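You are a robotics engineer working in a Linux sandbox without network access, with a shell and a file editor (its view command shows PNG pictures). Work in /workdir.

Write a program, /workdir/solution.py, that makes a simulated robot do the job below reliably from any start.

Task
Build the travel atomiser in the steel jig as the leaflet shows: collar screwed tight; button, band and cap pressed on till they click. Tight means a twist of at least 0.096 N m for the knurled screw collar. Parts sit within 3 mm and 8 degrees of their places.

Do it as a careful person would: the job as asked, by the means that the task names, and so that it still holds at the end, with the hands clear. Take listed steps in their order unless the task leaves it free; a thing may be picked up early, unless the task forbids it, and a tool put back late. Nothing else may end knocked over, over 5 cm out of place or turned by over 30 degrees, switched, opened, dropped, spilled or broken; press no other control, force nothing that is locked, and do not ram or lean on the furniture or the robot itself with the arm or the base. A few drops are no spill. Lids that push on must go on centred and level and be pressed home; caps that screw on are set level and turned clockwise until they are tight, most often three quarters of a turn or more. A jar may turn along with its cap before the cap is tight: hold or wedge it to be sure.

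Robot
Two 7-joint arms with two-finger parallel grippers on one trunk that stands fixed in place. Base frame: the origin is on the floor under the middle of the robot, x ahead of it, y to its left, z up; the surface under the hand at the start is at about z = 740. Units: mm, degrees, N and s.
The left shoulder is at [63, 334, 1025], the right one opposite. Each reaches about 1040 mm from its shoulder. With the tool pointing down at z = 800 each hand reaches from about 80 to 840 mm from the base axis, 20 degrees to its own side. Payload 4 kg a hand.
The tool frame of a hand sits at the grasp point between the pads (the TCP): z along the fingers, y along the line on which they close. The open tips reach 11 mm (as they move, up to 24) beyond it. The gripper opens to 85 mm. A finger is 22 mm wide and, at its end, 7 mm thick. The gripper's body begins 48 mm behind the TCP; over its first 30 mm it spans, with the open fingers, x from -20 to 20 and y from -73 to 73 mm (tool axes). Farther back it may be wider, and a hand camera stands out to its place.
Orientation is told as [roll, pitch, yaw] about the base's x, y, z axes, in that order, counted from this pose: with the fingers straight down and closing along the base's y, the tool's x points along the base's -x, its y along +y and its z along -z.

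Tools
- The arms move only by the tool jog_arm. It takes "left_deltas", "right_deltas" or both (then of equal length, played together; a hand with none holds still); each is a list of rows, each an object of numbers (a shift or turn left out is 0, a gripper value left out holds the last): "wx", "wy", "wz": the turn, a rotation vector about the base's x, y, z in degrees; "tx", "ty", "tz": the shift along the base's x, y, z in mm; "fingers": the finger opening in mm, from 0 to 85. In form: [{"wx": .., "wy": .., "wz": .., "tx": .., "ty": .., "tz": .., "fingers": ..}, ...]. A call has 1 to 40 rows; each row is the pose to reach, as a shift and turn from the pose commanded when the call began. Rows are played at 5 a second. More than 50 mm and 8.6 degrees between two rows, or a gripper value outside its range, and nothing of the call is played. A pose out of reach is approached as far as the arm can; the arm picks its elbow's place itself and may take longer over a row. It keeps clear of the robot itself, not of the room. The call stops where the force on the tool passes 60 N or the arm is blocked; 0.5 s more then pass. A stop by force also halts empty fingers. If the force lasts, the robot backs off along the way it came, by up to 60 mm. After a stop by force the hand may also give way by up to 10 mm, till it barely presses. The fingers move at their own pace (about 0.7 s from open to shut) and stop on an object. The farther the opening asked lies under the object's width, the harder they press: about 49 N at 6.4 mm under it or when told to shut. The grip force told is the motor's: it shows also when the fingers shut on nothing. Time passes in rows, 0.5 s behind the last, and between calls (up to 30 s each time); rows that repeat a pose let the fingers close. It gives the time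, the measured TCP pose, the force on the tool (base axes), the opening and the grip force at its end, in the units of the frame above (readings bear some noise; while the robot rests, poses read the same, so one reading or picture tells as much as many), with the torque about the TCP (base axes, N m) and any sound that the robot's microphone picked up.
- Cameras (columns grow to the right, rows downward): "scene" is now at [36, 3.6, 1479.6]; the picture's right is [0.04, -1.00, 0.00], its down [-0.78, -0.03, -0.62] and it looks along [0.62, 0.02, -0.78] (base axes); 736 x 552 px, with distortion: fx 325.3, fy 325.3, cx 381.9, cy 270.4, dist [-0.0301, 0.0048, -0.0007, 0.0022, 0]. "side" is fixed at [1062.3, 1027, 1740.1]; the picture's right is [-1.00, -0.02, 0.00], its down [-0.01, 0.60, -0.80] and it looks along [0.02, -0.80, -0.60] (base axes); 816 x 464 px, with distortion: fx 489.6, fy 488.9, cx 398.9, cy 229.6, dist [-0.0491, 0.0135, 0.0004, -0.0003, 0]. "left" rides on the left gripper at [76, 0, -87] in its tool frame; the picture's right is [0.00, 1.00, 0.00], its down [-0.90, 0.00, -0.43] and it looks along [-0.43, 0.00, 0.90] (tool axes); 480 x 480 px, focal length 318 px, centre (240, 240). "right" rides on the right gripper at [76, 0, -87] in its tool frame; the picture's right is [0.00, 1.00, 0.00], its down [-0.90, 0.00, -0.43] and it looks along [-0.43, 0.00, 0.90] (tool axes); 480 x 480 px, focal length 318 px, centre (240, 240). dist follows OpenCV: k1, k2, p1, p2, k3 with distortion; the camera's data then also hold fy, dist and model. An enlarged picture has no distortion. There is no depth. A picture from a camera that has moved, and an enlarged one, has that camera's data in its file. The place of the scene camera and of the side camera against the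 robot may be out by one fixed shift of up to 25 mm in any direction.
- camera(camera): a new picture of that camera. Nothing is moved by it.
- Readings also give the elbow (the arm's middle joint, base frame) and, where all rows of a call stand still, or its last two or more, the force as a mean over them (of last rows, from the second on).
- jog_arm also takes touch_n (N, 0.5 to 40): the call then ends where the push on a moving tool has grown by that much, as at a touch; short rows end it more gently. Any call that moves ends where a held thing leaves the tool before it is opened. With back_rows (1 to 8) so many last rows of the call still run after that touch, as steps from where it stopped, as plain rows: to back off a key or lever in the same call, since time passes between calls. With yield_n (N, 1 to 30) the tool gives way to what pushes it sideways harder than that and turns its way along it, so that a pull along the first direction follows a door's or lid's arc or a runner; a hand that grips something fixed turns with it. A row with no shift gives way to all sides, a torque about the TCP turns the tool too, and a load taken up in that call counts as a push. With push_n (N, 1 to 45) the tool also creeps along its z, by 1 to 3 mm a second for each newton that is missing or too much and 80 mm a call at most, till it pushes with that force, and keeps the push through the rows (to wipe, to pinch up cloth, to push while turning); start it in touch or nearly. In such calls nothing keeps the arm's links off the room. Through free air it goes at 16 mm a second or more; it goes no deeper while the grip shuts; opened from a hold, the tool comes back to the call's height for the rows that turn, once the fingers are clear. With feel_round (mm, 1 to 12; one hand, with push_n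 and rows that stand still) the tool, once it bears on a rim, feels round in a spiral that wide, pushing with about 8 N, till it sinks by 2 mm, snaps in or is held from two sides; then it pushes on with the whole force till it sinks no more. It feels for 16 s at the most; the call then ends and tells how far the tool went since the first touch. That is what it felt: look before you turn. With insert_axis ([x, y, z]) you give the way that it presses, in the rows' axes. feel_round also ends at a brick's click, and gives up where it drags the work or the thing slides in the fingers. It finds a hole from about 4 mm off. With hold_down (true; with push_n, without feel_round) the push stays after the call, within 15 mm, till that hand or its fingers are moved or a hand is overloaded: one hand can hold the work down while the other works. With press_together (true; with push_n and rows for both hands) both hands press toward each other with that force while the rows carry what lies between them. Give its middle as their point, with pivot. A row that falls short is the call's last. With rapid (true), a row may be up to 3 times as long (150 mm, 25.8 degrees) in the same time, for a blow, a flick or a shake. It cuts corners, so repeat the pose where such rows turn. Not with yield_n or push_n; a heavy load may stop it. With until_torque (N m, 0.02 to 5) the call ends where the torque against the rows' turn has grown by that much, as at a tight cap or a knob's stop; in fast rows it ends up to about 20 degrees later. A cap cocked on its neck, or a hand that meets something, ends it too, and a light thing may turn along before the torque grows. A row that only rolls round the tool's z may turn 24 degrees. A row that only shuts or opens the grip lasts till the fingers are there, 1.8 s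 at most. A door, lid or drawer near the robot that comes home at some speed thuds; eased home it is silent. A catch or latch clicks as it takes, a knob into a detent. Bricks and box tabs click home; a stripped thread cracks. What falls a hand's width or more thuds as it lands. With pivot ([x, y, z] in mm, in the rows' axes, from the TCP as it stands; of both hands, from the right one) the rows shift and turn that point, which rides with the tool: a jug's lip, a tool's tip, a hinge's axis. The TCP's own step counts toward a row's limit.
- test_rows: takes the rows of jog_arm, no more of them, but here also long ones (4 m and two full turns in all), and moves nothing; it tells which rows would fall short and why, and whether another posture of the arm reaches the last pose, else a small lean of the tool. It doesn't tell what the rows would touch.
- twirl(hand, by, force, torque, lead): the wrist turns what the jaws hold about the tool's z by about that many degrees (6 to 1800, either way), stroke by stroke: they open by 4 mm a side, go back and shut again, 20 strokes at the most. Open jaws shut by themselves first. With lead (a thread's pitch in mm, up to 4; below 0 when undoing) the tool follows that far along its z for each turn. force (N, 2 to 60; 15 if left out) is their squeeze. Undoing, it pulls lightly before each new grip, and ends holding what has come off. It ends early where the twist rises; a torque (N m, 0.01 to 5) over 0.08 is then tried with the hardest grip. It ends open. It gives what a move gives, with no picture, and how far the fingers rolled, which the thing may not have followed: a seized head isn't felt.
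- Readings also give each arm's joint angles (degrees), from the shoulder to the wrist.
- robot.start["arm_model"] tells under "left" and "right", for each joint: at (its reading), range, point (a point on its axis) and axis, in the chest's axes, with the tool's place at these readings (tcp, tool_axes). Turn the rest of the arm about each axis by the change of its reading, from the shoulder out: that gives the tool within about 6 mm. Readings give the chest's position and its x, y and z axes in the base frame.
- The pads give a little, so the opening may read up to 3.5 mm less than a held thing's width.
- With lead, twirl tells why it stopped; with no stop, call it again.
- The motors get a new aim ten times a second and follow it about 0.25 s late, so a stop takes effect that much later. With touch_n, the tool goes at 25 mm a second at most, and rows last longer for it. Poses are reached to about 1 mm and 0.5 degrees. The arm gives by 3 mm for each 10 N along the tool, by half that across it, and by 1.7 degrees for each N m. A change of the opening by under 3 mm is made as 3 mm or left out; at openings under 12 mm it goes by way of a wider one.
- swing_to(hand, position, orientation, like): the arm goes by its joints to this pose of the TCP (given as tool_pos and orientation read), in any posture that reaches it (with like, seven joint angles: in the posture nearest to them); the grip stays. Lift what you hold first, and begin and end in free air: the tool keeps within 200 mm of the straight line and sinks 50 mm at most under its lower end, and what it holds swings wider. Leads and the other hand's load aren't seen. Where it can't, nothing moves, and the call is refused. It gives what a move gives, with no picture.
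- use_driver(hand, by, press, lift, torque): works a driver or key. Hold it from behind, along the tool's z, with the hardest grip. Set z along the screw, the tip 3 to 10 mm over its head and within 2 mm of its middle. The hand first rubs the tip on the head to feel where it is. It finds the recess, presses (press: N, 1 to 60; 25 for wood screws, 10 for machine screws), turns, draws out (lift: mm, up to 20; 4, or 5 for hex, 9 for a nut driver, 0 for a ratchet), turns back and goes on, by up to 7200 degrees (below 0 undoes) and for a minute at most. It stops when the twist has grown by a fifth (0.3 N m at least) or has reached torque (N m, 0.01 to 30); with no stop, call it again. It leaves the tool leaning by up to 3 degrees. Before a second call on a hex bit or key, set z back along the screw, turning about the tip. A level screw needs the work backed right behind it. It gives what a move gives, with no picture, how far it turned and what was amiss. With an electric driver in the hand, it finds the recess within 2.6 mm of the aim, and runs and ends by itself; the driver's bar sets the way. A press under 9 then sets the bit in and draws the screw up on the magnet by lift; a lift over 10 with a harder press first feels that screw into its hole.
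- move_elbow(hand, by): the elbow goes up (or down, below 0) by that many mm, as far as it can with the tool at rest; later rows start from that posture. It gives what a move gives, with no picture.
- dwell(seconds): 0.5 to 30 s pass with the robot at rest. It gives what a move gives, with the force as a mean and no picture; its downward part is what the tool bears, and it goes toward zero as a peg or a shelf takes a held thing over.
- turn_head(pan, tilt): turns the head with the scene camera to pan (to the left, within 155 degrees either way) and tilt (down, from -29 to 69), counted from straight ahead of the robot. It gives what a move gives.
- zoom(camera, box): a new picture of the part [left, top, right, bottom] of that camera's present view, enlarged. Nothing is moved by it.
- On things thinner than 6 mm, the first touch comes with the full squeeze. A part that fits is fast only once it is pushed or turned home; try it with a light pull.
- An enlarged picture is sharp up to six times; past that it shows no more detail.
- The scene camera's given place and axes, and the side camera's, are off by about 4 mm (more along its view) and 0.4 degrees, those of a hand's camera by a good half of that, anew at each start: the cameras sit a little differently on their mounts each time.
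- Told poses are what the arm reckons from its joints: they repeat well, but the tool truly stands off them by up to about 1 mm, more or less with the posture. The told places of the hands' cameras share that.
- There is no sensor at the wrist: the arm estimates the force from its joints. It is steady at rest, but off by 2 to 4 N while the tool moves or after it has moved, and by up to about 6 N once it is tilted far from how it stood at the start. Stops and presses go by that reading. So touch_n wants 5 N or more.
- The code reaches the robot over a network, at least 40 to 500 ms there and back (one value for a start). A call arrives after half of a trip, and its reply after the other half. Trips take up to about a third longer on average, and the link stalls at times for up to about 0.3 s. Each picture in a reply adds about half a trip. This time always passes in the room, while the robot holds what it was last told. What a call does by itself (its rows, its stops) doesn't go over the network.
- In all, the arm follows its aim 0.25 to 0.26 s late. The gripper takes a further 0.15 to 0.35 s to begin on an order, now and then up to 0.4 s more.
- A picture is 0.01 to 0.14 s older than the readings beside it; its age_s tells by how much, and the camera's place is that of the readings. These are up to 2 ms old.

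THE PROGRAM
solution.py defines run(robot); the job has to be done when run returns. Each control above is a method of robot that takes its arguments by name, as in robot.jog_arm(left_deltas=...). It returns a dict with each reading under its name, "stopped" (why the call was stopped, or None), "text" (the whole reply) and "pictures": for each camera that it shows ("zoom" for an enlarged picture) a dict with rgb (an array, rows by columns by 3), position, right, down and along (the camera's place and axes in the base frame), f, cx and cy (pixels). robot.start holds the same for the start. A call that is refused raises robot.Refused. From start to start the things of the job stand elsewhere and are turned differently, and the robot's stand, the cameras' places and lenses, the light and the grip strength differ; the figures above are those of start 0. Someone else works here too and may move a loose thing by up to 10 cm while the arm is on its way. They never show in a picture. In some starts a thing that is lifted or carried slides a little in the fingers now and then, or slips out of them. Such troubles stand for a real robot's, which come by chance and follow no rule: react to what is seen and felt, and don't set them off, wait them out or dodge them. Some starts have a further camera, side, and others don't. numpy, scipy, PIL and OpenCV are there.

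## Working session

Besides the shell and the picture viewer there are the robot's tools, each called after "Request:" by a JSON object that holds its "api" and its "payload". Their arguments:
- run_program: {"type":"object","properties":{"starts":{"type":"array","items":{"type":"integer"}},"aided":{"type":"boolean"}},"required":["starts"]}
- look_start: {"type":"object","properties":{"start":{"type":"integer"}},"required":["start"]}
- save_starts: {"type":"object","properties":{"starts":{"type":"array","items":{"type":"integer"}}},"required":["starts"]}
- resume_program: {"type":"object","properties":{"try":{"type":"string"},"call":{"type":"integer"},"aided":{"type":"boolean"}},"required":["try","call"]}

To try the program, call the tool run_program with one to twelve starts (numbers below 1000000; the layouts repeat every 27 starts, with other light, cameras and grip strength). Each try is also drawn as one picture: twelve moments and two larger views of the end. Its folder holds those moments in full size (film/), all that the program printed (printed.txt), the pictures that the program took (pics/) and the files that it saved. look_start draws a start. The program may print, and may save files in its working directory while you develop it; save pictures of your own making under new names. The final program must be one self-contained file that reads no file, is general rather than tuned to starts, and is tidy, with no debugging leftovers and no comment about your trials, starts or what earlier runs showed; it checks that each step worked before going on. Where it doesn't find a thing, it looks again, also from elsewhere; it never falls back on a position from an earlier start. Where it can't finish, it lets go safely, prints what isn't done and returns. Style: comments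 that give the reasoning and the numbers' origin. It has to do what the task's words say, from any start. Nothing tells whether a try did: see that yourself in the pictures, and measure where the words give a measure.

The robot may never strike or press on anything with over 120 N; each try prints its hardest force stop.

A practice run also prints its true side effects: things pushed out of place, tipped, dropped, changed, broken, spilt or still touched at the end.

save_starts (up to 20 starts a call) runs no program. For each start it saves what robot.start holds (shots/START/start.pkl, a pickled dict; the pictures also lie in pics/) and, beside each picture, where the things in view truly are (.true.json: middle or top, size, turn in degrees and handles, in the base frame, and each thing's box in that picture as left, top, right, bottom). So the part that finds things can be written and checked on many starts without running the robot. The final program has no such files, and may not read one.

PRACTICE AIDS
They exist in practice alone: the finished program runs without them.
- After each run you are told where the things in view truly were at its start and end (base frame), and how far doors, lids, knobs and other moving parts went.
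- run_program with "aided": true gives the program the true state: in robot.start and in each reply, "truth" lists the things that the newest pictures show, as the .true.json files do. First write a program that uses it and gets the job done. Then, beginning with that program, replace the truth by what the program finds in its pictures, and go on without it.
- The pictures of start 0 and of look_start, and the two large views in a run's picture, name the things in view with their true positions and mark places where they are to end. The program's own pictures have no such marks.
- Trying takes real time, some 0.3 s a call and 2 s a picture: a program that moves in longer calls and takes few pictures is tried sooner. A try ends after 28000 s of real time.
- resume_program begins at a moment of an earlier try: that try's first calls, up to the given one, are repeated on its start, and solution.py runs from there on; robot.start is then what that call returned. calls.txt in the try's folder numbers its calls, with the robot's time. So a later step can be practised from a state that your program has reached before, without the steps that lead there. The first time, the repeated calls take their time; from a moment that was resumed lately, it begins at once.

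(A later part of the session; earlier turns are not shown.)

```bash
cd /workdir; ls; wc -l src/*.py; cat src/a_geometry.py
```

```text
dev
log.txt
pics
runs
shots
solution.py
src
src_ctx4
src_ctx5
start0
tmp
truth.txt
   256 src/a_geometry.py
    96 src/b_things.py
   249 src/c_arm.py
   270 src/d_views.py
   316 src/e_bench.py
   334 src/f_plan.py
   538 src/g_job.py
  2059 total
"""Builds the travel atomiser in its steel jig.

The leaflet's order is: case, vial, neck seal, pump, collar, button, sleeve, band, cap.

Every part is a square or round body with a known profile. It is found by matching the
profile's edges in the hand cameras' pictures, since the metal mirrors its surroundings and
the vial is glass. For each part a hand and a grasp are chosen that suit both the way it lies
and its place in the jig. Over the jig the part is measured in the fingers, set in under a
force limit, pressed or screwed home, and looked at again.

Units are mm, degrees and N. A pose is a 4 x 4 matrix. A part's own frame has its origin in the
middle of its foot and z along its axis, upward as it sits in the finished atomiser.
"""
from collections import namedtuple
from functools import cache, cached_property, partial
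from itertools import product
from types import SimpleNamespace

import cv2
import numpy as np
from scipy import sparse
from scipy.spatial.transform import Rotation

X, Y, Z = np.eye(3)
inv = np.linalg.inv
norm = np.linalg.norm


class Trouble(Exception):
    """A step did not work out; the text says what was seen or felt."""


# ---------------------------------------------------------------------------------------------
# Poses
# ---------------------------------------------------------------------------------------------

def frame(R=np.eye(3), p=(0.0, 0.0, 0.0)):
    """The pose, or stack of poses, with axes R and origin p."""
    R, p = np.asarray(R, float), np.asarray(p, float)
    T = np.zeros(np.broadcast_shapes(R.shape[:-2], p.shape[:-1]) + (4, 4))
    T[..., :3, :3], T[..., :3, 3], T[..., 3, 3] = R, p, 1.0
    return T


def shift(p):
    return frame(p=p)


def turn(vector):
    """Rotation matrices for rotation vectors in degrees."""
    vector = np.asarray(vector, float)
    flat = Rotation.from_rotvec(vector.reshape(-1, 3), degrees=True).as_matrix()
    return flat.reshape(vector.shape + (3,))


def spin(degrees):
    """Poses that only turn about z."""
    return frame(turn(np.multiply.outer(degrees, Z)))


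def turn_between(A, B):
    """The rotation vector, in base axes, that takes pose A's axes to pose B's."""
    return Rotation.from_matrix(B[:3, :3] @ A[:3, :3].T).as_rotvec(degrees=True)


def swing(a, b):
    """The shortest rotation vector from direction a to direction b."""
    axis = np.cross(a, b)
    return unit(axis) * np.degrees(np.arctan2(norm(axis, axis=-1), (a * b).sum(-1)))[..., None]


def turned(T, vector, pivot):
    """Pose T turned about a point."""
    return shift(pivot) @ frame(turn(vector)) @ shift(-np.asarray(pivot)) @ T


def place(T, points):
    """Points of a pose's (or of each pose's) own frame, in the outer frame."""
    if T.ndim == 2:
        return points @ T[:3, :3].T + T[:3, 3]
    return points @ np.swapaxes(T[..., :3, :3], -1, -2) + T[..., None, :3, 3]


def unit(v):
    return v / np.maximum(norm(v, axis=-1, keepdims=True), 1e-9)


def angle(a, b):
    return np.degrees(np.arccos(np.clip((unit(a) * unit(b)).sum(-1), -1, 1)))


def wrap(degrees, period=360.0):
    return (degrees + period / 2) % period - period / 2


def heading(T):
    return np.degrees(np.arctan2(T[1, 0], T[0, 0]))


def grid(*axes):
    """All combinations of the axes' values, one to a row."""
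    return np.stack(np.meshgrid(*axes, indexing="ij"), -1).reshape(-1, len(axes)).astype(float)


def box_distance(points, low, high):
    """Signed distance from points to a box along the axes."""
    d = np.maximum(np.subtract(low, points), np.subtract(points, high))
    return norm(np.maximum(d, 0), axis=-1) + np.minimum(d.max(-1), 0)


# ---------------------------------------------------------------------------------------------
# Shapes
# ---------------------------------------------------------------------------------------------

def sphere(count):
    """Directions spread evenly over the sphere (a Fibonacci spiral)."""
    z = 1 - (2 * np.arange(count) + 1) / count
    round_z = np.arange(count) * np.pi * (3 - np.sqrt(5))
    return np.stack([np.sqrt(1 - z * z) * np.cos(round_z), np.sqrt(1 - z * z) * np.sin(round_z), z], 1)


class Wires:
    """A shape known only by straight edges, with points along them every `step` mm."""

    SIDES = sphere(600)     # 8 degrees apart
    colour = None           # if given, a test for the pixels that its edges must border on

    def __init__(self, segments, step):
        points, ways = [], []
        for a, b in np.asarray(segments, float):
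            n = max(2, round(norm(b - a) / step))
            points.append(a + np.outer((np.arange(n) + 0.5) / n, b - a))
            ways.append(np.tile(unit(b - a), (n, 1)))
        self.points, self.ways = np.vstack(points), np.vstack(ways)
        self.weights = np.full(len(self.points), float(step))
        self.middle = self.points.mean(0)

    def in_sight(self, eye):
        return np.ones(len(self.points), bool)

    @cached_property
    def aspects(self):
        """From each side: the points in sight and their weights, padded to one length."""
        weights = np.array([self.in_sight(self.middle + 250 * side) * norm(np.cross(self.ways, side), axis=1)
                            for side in self.SIDES]) * self.weights
        order = np.argsort(-weights, axis=1)[:, :(weights > 0).sum(1).max()]
        return order, np.take_along_axis(weights, order, 1)


def outline(corners):
    return [(corners[i - 1], corners[i]) for i in range(len(corners))]


class Piece:
    """A profile of (half width, height) corners, swept round z as a square or as a circle.

    A third number in a corner is how surely its edge shows in a picture (1 if left out).
    """

    CELL, LOW, HIGH, WIDE = 0.1, -70.0, 100.0, 60.0     # the distance table; all pieces fit in it

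    def __init__(self, square, profile, glass=False):
        self.square, self.glass = square, glass
        self.profile = np.array([(*corner, 1.0)[:3] for corner in profile], float)
        polygon = self.profile[:, :2] - [0, self.LOW]
        polygon[polygon[:, 0] == 0, 0] = -1             # the axis is no surface
        solid = np.zeros((round((self.HIGH - self.LOW) / self.CELL), round(self.WIDE / self.CELL)), np.uint8)
        cv2.fillPoly(solid, [np.round(polygon / self.CELL).astype(np.int32)], 1)
        outside = cv2.distanceTransform(1 - solid, cv2.DIST_L2, cv2.DIST_MASK_PRECISE)
        inside = cv2.distanceTransform(solid, cv2.DIST_L2, cv2.DIST_MASK_PRECISE)
        self.table = (outside - np.maximum(inside - 1, 0)) * self.CELL

    def distance(self, points):
        x, y, z = points[..., 0], points[..., 1], points[..., 2]
        r = np.maximum(abs(x), abs(y)) if self.square else np.hypot(x, y)
        rc, zc = np.minimum(r, self.WIDE - 1), np.clip(z, self.LOW, self.HIGH - 1)
        near = self.table[((zc - self.LOW) / self.CELL + 0.5).astype(int), (rc / self.CELL + 0.5).astype(int)]
        return near + np.maximum(r - rc, abs(z - zc))

    def edges(self, step, least_gap):
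        """Rows of point, direction, weight (in mm of edge) and, for a round wall's outline, its normal."""
        rows, kept = [], []

        def line(a, b, weight, normal=(0, 0, 0)):
            n = max(1, round(norm(b - a) / step))
            for s in (np.arange(n) + 0.5) / n:
                rows.append([*(a + s * (b - a)), *unit(b - a), weight * norm(b - a) / n, *normal])

        quarters = turn(np.outer([0, 90, 180, 270], Z))
        for (r, z, weight), (r2, z2, weight2) in zip(self.profile, np.roll(self.profile, -1, 0)):
            if r == 0:
                continue
            if weight and all(np.hypot(r - a, z - b) >= least_gap for a, b in kept):
                kept.append((r, z))
                if self.square:
                    for R in quarters:
                        line(R @ [r, -r, z], R @ [r, r, z], weight)
                else:
                    n = max(8, round(2 * np.pi * r / step))
                    for R in turn(np.outer(np.arange(n) * 360 / n, Z)):
                        rows.append([*(R @ [r, 0, z]), *R[:, 1], weight * 2 * np.pi * r / n, 0, 0, 0])
            if r == r2 and abs(z2 - z) > 2.5 and weight * weight2:
                if self.square:     # corners inside a tube are dim
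                    for R in quarters:
                        line(R @ [r, r, z], R @ [r, r, z2], min(weight, weight2) * (1 if z2 > z else 0.3))
                elif z2 > z:
                    for R in turn(np.outer(np.arange(0, 360, Solid.FACET), Z)):
                        line(R @ [r, 0, z], R @ [r, 0, z2], min(weight, weight2), R[:, 0])
        return rows


class Solid(Wires):
    """Pieces on one axis, with points along their edges every `step` mm."""

    FACET = 10.0    # a round wall's outline is taken from lines this many degrees apart

    def __init__(self, pieces, step, least_gap=0.0):
        self.pieces = pieces
        self.square = any(piece.square for piece in pieces)
        rows = np.array([row for piece in pieces for row in piece.edges(step, least_gap)])
        self.points, self.ways, self.weights, self.normals = rows[:, :3], rows[:, 3:6], rows[:, 6], rows[:, 7:]
        corners = np.vstack([piece.profile for piece in pieces])
        self.foot, self.top, self.half = corners[:, 1].min(), corners[:, 1].max(), corners[:, 0].max()
        self.middle = Z * (self.foot + self.top) / 2
        self.hull = self.points[~self.normals.any(1)]
        self.radius = norm(self.hull - self.middle, axis=1).max()

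    def distance(self, points):
        return np.min([piece.distance(points) for piece in self.pieces], 0)

    def encloses(self, points):
        """Which points lie well inside the solid's outer bounds, be it hollow there or not."""
        r = abs(points[:, :2]).max(1) if self.square else norm(points[:, :2], axis=1)
        return (r < self.half - 2) & (points[:, 2] > self.foot + 2) & (points[:, 2] < self.top - 2)

    def hides(self, points, eye):
        """Which points this solid hides from the eye (both in its own frame)."""
        ray = unit(eye - points)
        nearest = ((self.middle - points) * ray).sum(1)
        close = np.flatnonzero(norm(points + ray * nearest[:, None] - self.middle, axis=1) < self.radius + 1)
        first = np.maximum(nearest[close] - self.radius, 0.4)
        # Steps of 1.2 mm cannot pass through the thinnest wall (2.5 mm) unnoticed.
        along = first[:, None] + np.arange(0, 2 * self.radius, 1.2)
        samples = points[close, None] + along[..., None] * ray[close, None]
        hidden = np.zeros(len(points), bool)
        for piece in self.pieces:
            if not piece.glass:
                hidden[close] |= (piece.distance(samples) < -0.12).any(1)
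        return hidden

    def in_sight(self, eye):
        """Which edge points show from the eye (in the solid's own frame)."""
        level_ray = unit((eye - self.points) * [1, 1, 0])
        shown = abs((level_ray * self.normals).sum(1)) <= np.sin(np.radians(self.FACET / 2))
        shown[shown] = ~self.hides(self.points[shown], eye)
        return shown
```

```bash
cd /workdir; cat src/f_plan.py
```

```text
# ---------------------------------------------------------------------------------------------
# Planning: grasps, viewpoints and the ways between them. Costs have no unit; 1 is a nuisance.
# ---------------------------------------------------------------------------------------------

PLAY = 3.0      # between each open pad and the part; the last look places a part to about 1 mm
STROKE = 105    # degrees; a tool that leans to reach the collar cannot go much farther round it
HANDLING = 2.5  # the cost of setting a part down on the way and taking it up again
HOPELESS = 15.0     # that of a pose from which no way on is known
PITCHES = np.array([0, 4, 8, 12, 16, 22, 30, 40, 50, 60, 70, 80, 90, 120, 135])

# A grasp is the tool's pose in the part's frame; the start and the goal are the part's poses.
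Plan = namedtuple("Plan", "cost arm width grasp start goal", defaults=[None] * 5)


def under_pads(part, grasps):
    """Points of the part's wall, and which of them the pads cover. A round wall touches on a line."""
    across = np.arange(1 - part.width / 2, part.width / 2, 2) if part.solid.square else [0]
    wall = grid(across, [0], np.arange(part.wall[0] + 0.25, part.wall[1], 0.5))
    x, _, z = np.moveaxis(place(inv(grasps), wall), -1, 0)
    return wall, (abs(x) < PAD_HALF - 0.5) & (z < tip(part.width) - 0.3) & (z > tip(part.width) - PAD_LONG + 3)


def pitch_of(grasps):
    return np.degrees(np.arctan2(grasps[..., 0, 2], -grasps[..., 2, 2])).round()


@cache
def side_grasps(part):
    """The grasps of a part by its wall, the cheapest first: the jaws' width, the grasps, their costs.

    The jaws close across the part's axis. The fingers come from its top or pitch away from
    there, so that a part that lies can be stood up; beyond 90 degrees they can only turn it over.
    """
    low, high = part.wall
    heights = np.union1d(np.linspace(low + 1, high - 1, int(np.clip((high - low) / 2, 4, 12))), [max(high - 4.5, low + 1)])
    aside, pitch, height, depth = grid([0, -3.5, 3.5, -7, 7, -9, 9], np.union1d(PITCHES, -PITCHES), heights,
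                                       [0.8, 3, 6, 10, 15, 21]).T
    axes = DOWN @ turn(np.outer(pitch, Y))
    offsets = np.stack([aside, 0 * aside, depth - tip(part.width)], 1)
    poses = frame(axes, np.outer(height, Z) + (axes @ offsets[..., None])[..., 0])
    cell = min((high - low) / 20 + 0.5, 2)
    _, distinct = np.unique(np.c_[pitch, np.round(poses[:, :3, 3] / cell)], axis=0, return_index=True)
    poses, pitch, aside = poses[distinct], pitch[distinct], aside[distinct]

    # How much of the wall the pads cover, 16 mm of its length being plenty.
    wall, covered = under_pads(part, poses)
    cover = np.minimum(covered.sum(1) / (2 * min(high - low, 16) * (10 if part.solid.square else 1)), 1)
    lever = norm(covered @ wall / np.maximum(covered.sum(1), 1)[:, None] - part.solid.middle, axis=1)

    # The pads must stay 1.5 mm from a step in the wall, and the rest of the hand off the part.
    balls = hand_balls(part.width)
    gap = np.min([part.solid.distance(place(poses, balls[:, :3]) + dz * Z) for dz in (-1.5, 1.5)], 0) - balls[:, 3]

    # Seen from straight over its top, a part shows little of how it is tilted in the fingers.
    end_on = angle(place(poses, HAND_CAMERA[None, :3, 3])[:, 0] - part.solid.middle, Z) < 15
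    cost = (pitch / 50) ** 2 + 4 * (1 - cover) ** 2 + (lever / 60) ** 2 + (aside / 7) ** 2 + 0.4 * end_on
    order = [i for i in np.argsort(cost) if gap[i].min() > -0.3 and cover[i] > 0.33]
    return part.width, poses[order], cost[order]


def best_of_each_pitch(grasps, costs, count):
    """The indices of the cheapest possible grasps at each pitch."""
    order = np.argsort(costs)[:np.isfinite(costs).sum()]
    return [i for pitch in np.union1d(PITCHES, -PITCHES) for i in order[pitch_of(grasps[order]) == pitch][:count]]


def end_grasps(part):
    """Grasps of a part by its two ends, which can only serve to lay it down elsewhere."""
    length = part.solid.top
    roll, flip, depth = grid(np.arange(0, 90, 15) if part.solid.square else [0], [-90, 90], [0.7, 1.3]).T
    axes = turn(np.outer(roll, Z)) @ turn(np.outer(flip, X))
    poses = frame(axes, part.solid.middle - (tip(length) - depth * part.solid.half)[:, None] * axes[:, :, 2])
    return length, poses, np.full(len(poses), 4.0)


def lift_for(part):
    """A lift that takes the fingers clear over the part, or the part out of its post."""
    return float(np.clip(part.solid.top + 20, 30, 65))


def jaws(width, squeeze):
    """The hand's balls at both ends of its stroke: shut on a part, and round it with play."""
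    return np.vstack([hand_balls(width - squeeze / 2)[:PAD_BALLS], hand_balls(width + 2 * PLAY)])


def loaded_hand(arm):
    """The balls of the hand as it is now, with what it holds."""
    if not arm.part:
        return hand_balls(arm.width)
    hull = place(arm.part_pose, arm.part.sketch.hull)
    return np.vstack([hand_balls(arm.width), np.c_[hull, np.zeros(len(hull))]])


def gaps(bench, arm, tools, balls, things, forearms=None):
    """The least gap round the hand and forearm at each tool pose.

    Balls far behind the finger tips must keep up to 10 mm more, as they swing wider.
    """
    forearms = arm.posture(tools)[1] if forearms is None else forearms
    wrists = tools[:, :3, 3] - WRIST * tools[:, :3, 2]
    links = wrists[:, None] - forearms[:, None] * np.c_[[60, 120, 180, 240, 300]]
    radii = np.r_[balls[:, 3] + np.clip(-balls[:, 2] / 15, 0, 10), [60, 60, 60, 65, 70]]
    return bench.clearance(np.concatenate([place(tools, balls[:, :3]), links], 1), things, radii).min(1)


def way_out(tools):
    """The direction, nearest to straight up, in which the open pads slide off what they hold."""
    closing = tools[..., :3, 1]
    return unit(Z - closing * closing[..., 2:])


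def reach_costs(bench, arm, tools, balls, lift, things):
    """The cost of bringing the hand to each tool pose from `lift` mm above, and back."""
    out = way_out(tools)
    cost = np.maximum(arm.strain(tools), arm.strain(shift(lift * out) @ tools))
    cost[(tools[..., 2, 2] > 0.1) | (out[..., 2] < 0.7)] = np.inf
    for height, wanted in ((0, 7), (lift, 15), (0.15 * lift, 7), (0.35 * lift, 7), (0.65 * lift, 7)):
        open_ = np.isfinite(cost)
        if open_.any():
            gap = gaps(bench, arm, shift(height * out[open_]) @ tools[open_], balls, things)
            cost[open_] += np.where(gap > 0.6, 0.5 * np.maximum(1 - gap / wanted, 0) ** 2, np.inf)
    return cost


def headroom(bench, part):
    """How far over its resting place in the jig a part clears what is built, by 8 mm."""
    return bench.stack_top + 8 - part.seat - part.proud


def lift_in_jig(bench, part):
    return max(headroom(bench, part) + 10, lift_for(part))


def free_spots(bench, part):
    """Up to four places on the board, well apart, with room round them and in easy reach."""
    room = place(bench.board, grid(np.arange(-75, 76, 15), np.arange(-180, 181, 20), [0]))
    gap = np.min([norm((room - place(at, solid.middle))[:, :2], axis=1) - solid.radius
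                  for solid, at in bench.things(but=part)], 0) - part.solid.radius
    worth = np.minimum(gap, 45) - 0.1 * abs(room[:, 0] - 640) - 0.03 * abs(room[:, 1])
    spots = []
    for i in np.argsort(-worth):
        if gap[i] > 5 and len(spots) < 4 and all(norm(room[i] - spot) > 70 for spot in spots):
            spots.append(room[i])
    return np.reshape(spots, (-1, 1, 3))


def prospects(bench, arms, part, lying, standing):
    """For each lying pose of a part, the cost of going on from there: into the jig, or onto its foot."""
    width, grasps, costs = side_grasps(part)
    balls, things = jaws(width, part.squeeze), bench.things(but=part)
    depth = -np.sign(-pitch_of(grasps))[:, None] * place(grasps, balls[:, :3])[..., 0] + balls[:, 3]
    off_ground = (depth.max(1) < part.solid.half - 1) & (abs(pitch_of(grasps)) <= 90)
    grasps, costs = grasps[off_ground], costs[off_ground]
    seats = bench.jig @ shift((part.seat + part.proud) * Z) @ spin([0, 90, 180, 270])
    best = np.full(len(lying), HOPELESS)
    for arm in arms:
        onward = reach_costs(bench, arm, seats @ grasps[:, None], balls, lift_in_jig(bench, part), things).min(1)
        if len(standing):
            stood = reach_costs(bench, arm, standing @ grasps[:, None], balls, lift_for(part), things).min(1)
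            onward = np.minimum(onward, stood + HANDLING + 1)
        for i in best_of_each_pitch(grasps, costs + onward, 3):
            tools = lying[:, None] @ spin([0, 180]) @ grasps[i]
            best = np.minimum(best, costs[i] + onward[i] + reach_costs(bench, arm, tools, balls, lift_for(part), things).min(1))
    return best


def set_down_poses(bench, arms, part):
    """Poses on the board for the part, standing or lying, and the cost of going on from each."""
    spots, level = shift(free_spots(bench, part)), attitudes(part, True)
    standing = spots @ spin(np.arange(0, 360 * (part is not PUMP), 30))
    lying = (spots @ level[level[:, 2, 2] == 0][::3]).reshape(-1, 4, 4)
    costs = np.repeat(prospects(bench, arms, part, lying, standing[:2, ::3].reshape(-1, 4, 4)), 4)
    lying = (lying[:, None] @ spin([0, 90, 180, 270])).reshape(-1, 4, 4)
    standing = standing.reshape(-1, 4, 4)
    return np.vstack([standing, lying]), HANDLING + np.r_[np.ones(len(standing)), costs]


def best_move(bench, arms, part, kind, goals, extra, lift):
    """The cheapest way to bring a part to one of the goals, by a grasp of the given kind."""
    width, grasps, costs = kind
    starts, things, balls = bench.loose[part] @ part.twins, bench.things(but=part), jaws(width, part.squeeze)
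    best = Plan(np.inf)
    for batch, arm in product(np.array_split(np.arange(len(costs)), len(costs) // 50 + 1), arms):
        if costs[batch[0]] + extra.min() < best.cost:
            taking = costs[batch, None] + reach_costs(bench, arm, starts @ grasps[batch, None], balls, lift_for(part), things)
            for i in np.argsort(taking.min(1))[:max(1200 // len(goals), 3)]:
                if taking[i].min() + extra.min() < best.cost:
                    total = taking[i].min() + extra + reach_costs(bench, arm, goals @ grasps[batch[i]], balls, lift, things)
                    if total.min() < best.cost:
                        best = Plan(total.min(), arm, width, grasps[batch[i]], starts[taking[i].argmin()], goals[total.argmin()])
    return best


def plan_into_jig(bench, arms, part):
    goals = bench.jig @ shift((part.seat + part.proud) * Z) @ part.spins
    return best_move(bench, arms, part, side_grasps(part), goals, np.zeros(1), lift_in_jig(bench, part))


def plan_aside(bench, arms, part):
    """The best way to move a part to a free place. If the fingers would meet the board before
    the part does, as when a small one is turned over, it is let fall the last few mm."""
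    goals, extra = set_down_poses(bench, arms, part)
    kinds = [side_grasps(part)]
    if part.solid.top + 2 * PLAY < WIDE_OPEN and part is not PUMP:
        kinds.append(end_grasps(part))
    for fall in (0, 5, 10) if len(goals) else ():
        best = min((best_move(bench, arms, part, kind, shift(fall * Z) @ goals, extra, lift_for(part)) for kind in kinds),
                   key=lambda plan: plan.cost)
        if np.isfinite(best.cost):
            return best
    return Plan(np.inf)


def tip_presses(part):
    """The jaws' opening, tool poses and costs for pressing on a part's top with the finger tips:
    shut on a closed top, or else on both sides of its ring.

    A short part cocks until it lies flat under the tips, and jams beyond 6 degrees. So the tool
    leans as little as the arm's reach allows; where it must lean more, the tips' lower edge goes
    over the part's middle.
    """
    opening = {CASE: 24.0, SLEEVE: 31.5, BAND: 31.5}.get(part, 0.0)     # the last two clear the case by 1 mm a side
    leans = np.array([0, 2, 4, 5, 8, 12, 16, 22, 30])
    leans = np.union1d(leans, -leans)
    axes = DOWN @ turn(np.outer(leans, Y))
    on_edge = abs(leans) > 5
    bearing = np.outer(np.where(on_edge, PAD_HALF, 4) * np.sign(-axes[:, 2, 0].round(6)), X) + tip(opening) * Z
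    return opening, frame(axes, part.solid.top * Z - (axes @ bearing[..., None])[..., 0]), abs(leans) / 4 + on_edge


def press_lift(bench, part, by_wall):
    """How far over its pressing pose the hand has its tips 12 mm clear of what is built."""
    return bench.stack_top + 12 - bench.built[part][2, 3] - (part.wall[0] if by_wall else part.solid.top)


def plan_press(bench, arms, part, by_wall):
    """The best way to press a part down, with the finger tips or holding it by its wall."""
    opening, grasps, costs = tip_presses(part)
    if by_wall:
        width, grasps, costs = side_grasps(part)
        few = best_of_each_pitch(grasps, costs, 4)
        opening, grasps, costs = width + 2 * PLAY, grasps[few], costs[few]
    grasps = spin(np.arange(0, 360, 90 if part.solid.square and opening else 15))[:, None] @ grasps
    tools = bench.jig @ shift((bench.built[part][2, 3] + (-2 if by_wall else 2)) * Z) @ grasps
    plans = []
    for arm in arms:
        cost = costs + reach_costs(bench, arm, tools, hand_balls(opening), press_lift(bench, part, by_wall), bench.things(but=part))
        best = np.unravel_index(cost.argmin(), cost.shape)
        plans.append(Plan(cost[best], arm, opening, grasps[best]))
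    return min(plans, key=lambda plan: plan.cost)


def plan_stroke(bench, arms):
    """The best grasp of the collar from which the hand can turn it clockwise by a whole stroke."""
    width, grasps, costs = side_grasps(COLLAR)
    over_foot = place(grasps, hand_balls(width)[:PAD_BALLS, :3])[..., 2].min(1) > 1
    few = best_of_each_pitch(grasps, np.where(over_foot, costs, np.inf), 4)
    grasps, costs, plans = grasps[few], costs[few], []
    at = bench.jig @ shift(COLLAR.seat * Z)
    for arm in arms:
        each = np.max([reach_costs(bench, arm, shift(up * Z) @ at @ COLLAR.spins @ grasps[:, None], jaws(width, 0),
                                   lift_for(COLLAR), bench.things(but=COLLAR)) for up in (0, COLLAR.proud)], 0)
        cost = np.max([np.roll(each, k, 1) for k in range(STROKE // 15 + 1)], 0) + costs[:, None]
        grasp, start = np.unravel_index(cost.argmin(), cost.shape)
        plans.append(Plan(cost[grasp, start], arm, width, grasps[grasp], COLLAR.spins[start]))
    return min(plans, key=lambda plan: plan.cost)


def sight(tool, opening, points, things):
    """The share of the points that the hand's camera would see from this tool pose."""
    camera = tool @ HAND_CAMERA
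    rays = place(inv(camera), points)
    seen = (abs(rays[:, :2]) < 0.9 * HAND_SIZE / 2 / HAND_F * rays[:, 2:]).all(1)
    balls = hand_balls(opening)
    balls = balls[balls[:, 2] > -70]
    passing = norm(np.cross(unit(rays)[:, None], place(inv(HAND_CAMERA), balls[:, :3])), axis=-1)
    seen &= (passing > balls[:, 3] + 3).all(1)
    for solid, at in things:
        seen &= ~solid.hides(place(inv(at), points), place(inv(at), camera[:3, 3]))
    return seen.mean()


def viewpoint(bench, arm, points, toward, distance, but=None):
    """A tool pose, if there is one, from which the camera sees the points well, and nearly from `toward`."""
    target = points.mean(0)
    sides = Wires.SIDES[(Wires.SIDES[:, 2] > 0.5) & (angle(Wires.SIDES, toward) < 40)]
    sides, azimuths = np.repeat(sides, 12, 0), np.tile(np.arange(0, 360, 30), len(sides))
    tools = looking(target + distance * sides, target, azimuths)
    turning = abs(arm.posture(tools)[3] - arm.posture(arm.aim)[3]) + angle(tools[:, :3, 2], arm.aim[:3, 2])
    cost = arm.strain(tools) + (angle(sides, toward) / 12) ** 2 + turning / 200 + (angle(tools[:, :3, 2], -Z) / 45) ** 2
    cost[gaps(bench, arm, tools, hand_balls(WIDE_OPEN), bench.things()) < 20] = np.inf
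    best = np.argsort(cost)[:min(np.isfinite(cost).sum(), 40)]
    if len(best):
        return tools[min(best, key=lambda i: cost[i] - 10 * sight(tools[i], WIDE_OPEN, points, bench.things(but)))]


def lookout(bench, arm, tool):
    """A tool pose near the given one from which the camera sees past the held part to its guide."""
    guide, at = bench.guide_of(arm.part)
    rim = place(at, guide.hull[guide.hull[:, 2] > guide.top - 12])
    aside = np.vstack([np.zeros(3)] + [far * spin(np.arange(0, 360, 30))[:, :3, 0] for far in (25, 40, 55)])
    tools = shift(aside) @ tool
    cost = 0.1 * arm.strain(tools) + norm(aside, axis=1) / 200
    cost[gaps(bench, arm, tools, loaded_hand(arm), bench.things(but=arm.part)) < 5] = np.inf
    cost -= [sight(T, arm.width, rim, [(arm.part.solid, T @ arm.part_pose)]) for T in tools]
    return tools[cost.argmin()]


def routes(bench, arm, goal):
    """Clear ways to a tool pose, the best first: straight, or up, across at some height and down."""
    balls, things = loaded_hand(arm), bench.things(but=arm.part)
    ends = np.array([arm.aim, goal])
    tightest = min(gaps(bench, arm, ends, balls, things).min() - 2, 15)
    limit = max(REACH - 8, *norm(arm.posture(ends)[0], axis=1))

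    found = []
    for height in bench.board[2, 3] + np.array([0, 130, 170, 210, 250, 300, 350, 410]):
        up, over = (shift(max(height - T[2, 3], 0) * Z) @ T for T in ends)
        # The arm lags by a row and would cut the corners, were they not repeated.
        rising = line(arm.aim, up, 150) + [up] if up[2, 3] > arm.aim[2, 3] else []
        sinking = [over] + line(over, goal, 150) if over[2, 3] > goal[2, 3] else []
        across = arm.across(up, over)
        path = arm.within_reach(rising + across + sinking, limit)
        fine = np.array([T for a, b in zip([arm.aim] + path, path) for T in line(a, b, 60)])
        gap = gaps(bench, arm, fine, balls, things)
        steps = norm(np.diff([T[:3, 3] for T in [arm.aim] + path], axis=0), axis=1)
        if gap.min() > tightest and steps.max() < 49 and np.isfinite(arm.strain(fine[3:])).all():
            found.append((len(path) + (np.maximum(30 - gap, 0) / 10).sum(), path))
    for _, path in sorted(found, key=lambda route: route[0])[:5]:
        if gaps(bench, arm, np.array(path), balls, things, arm.forearms(path)).min() > min(tightest, 3):
            yield path
        else: log("      elbow would hit")  #D
```

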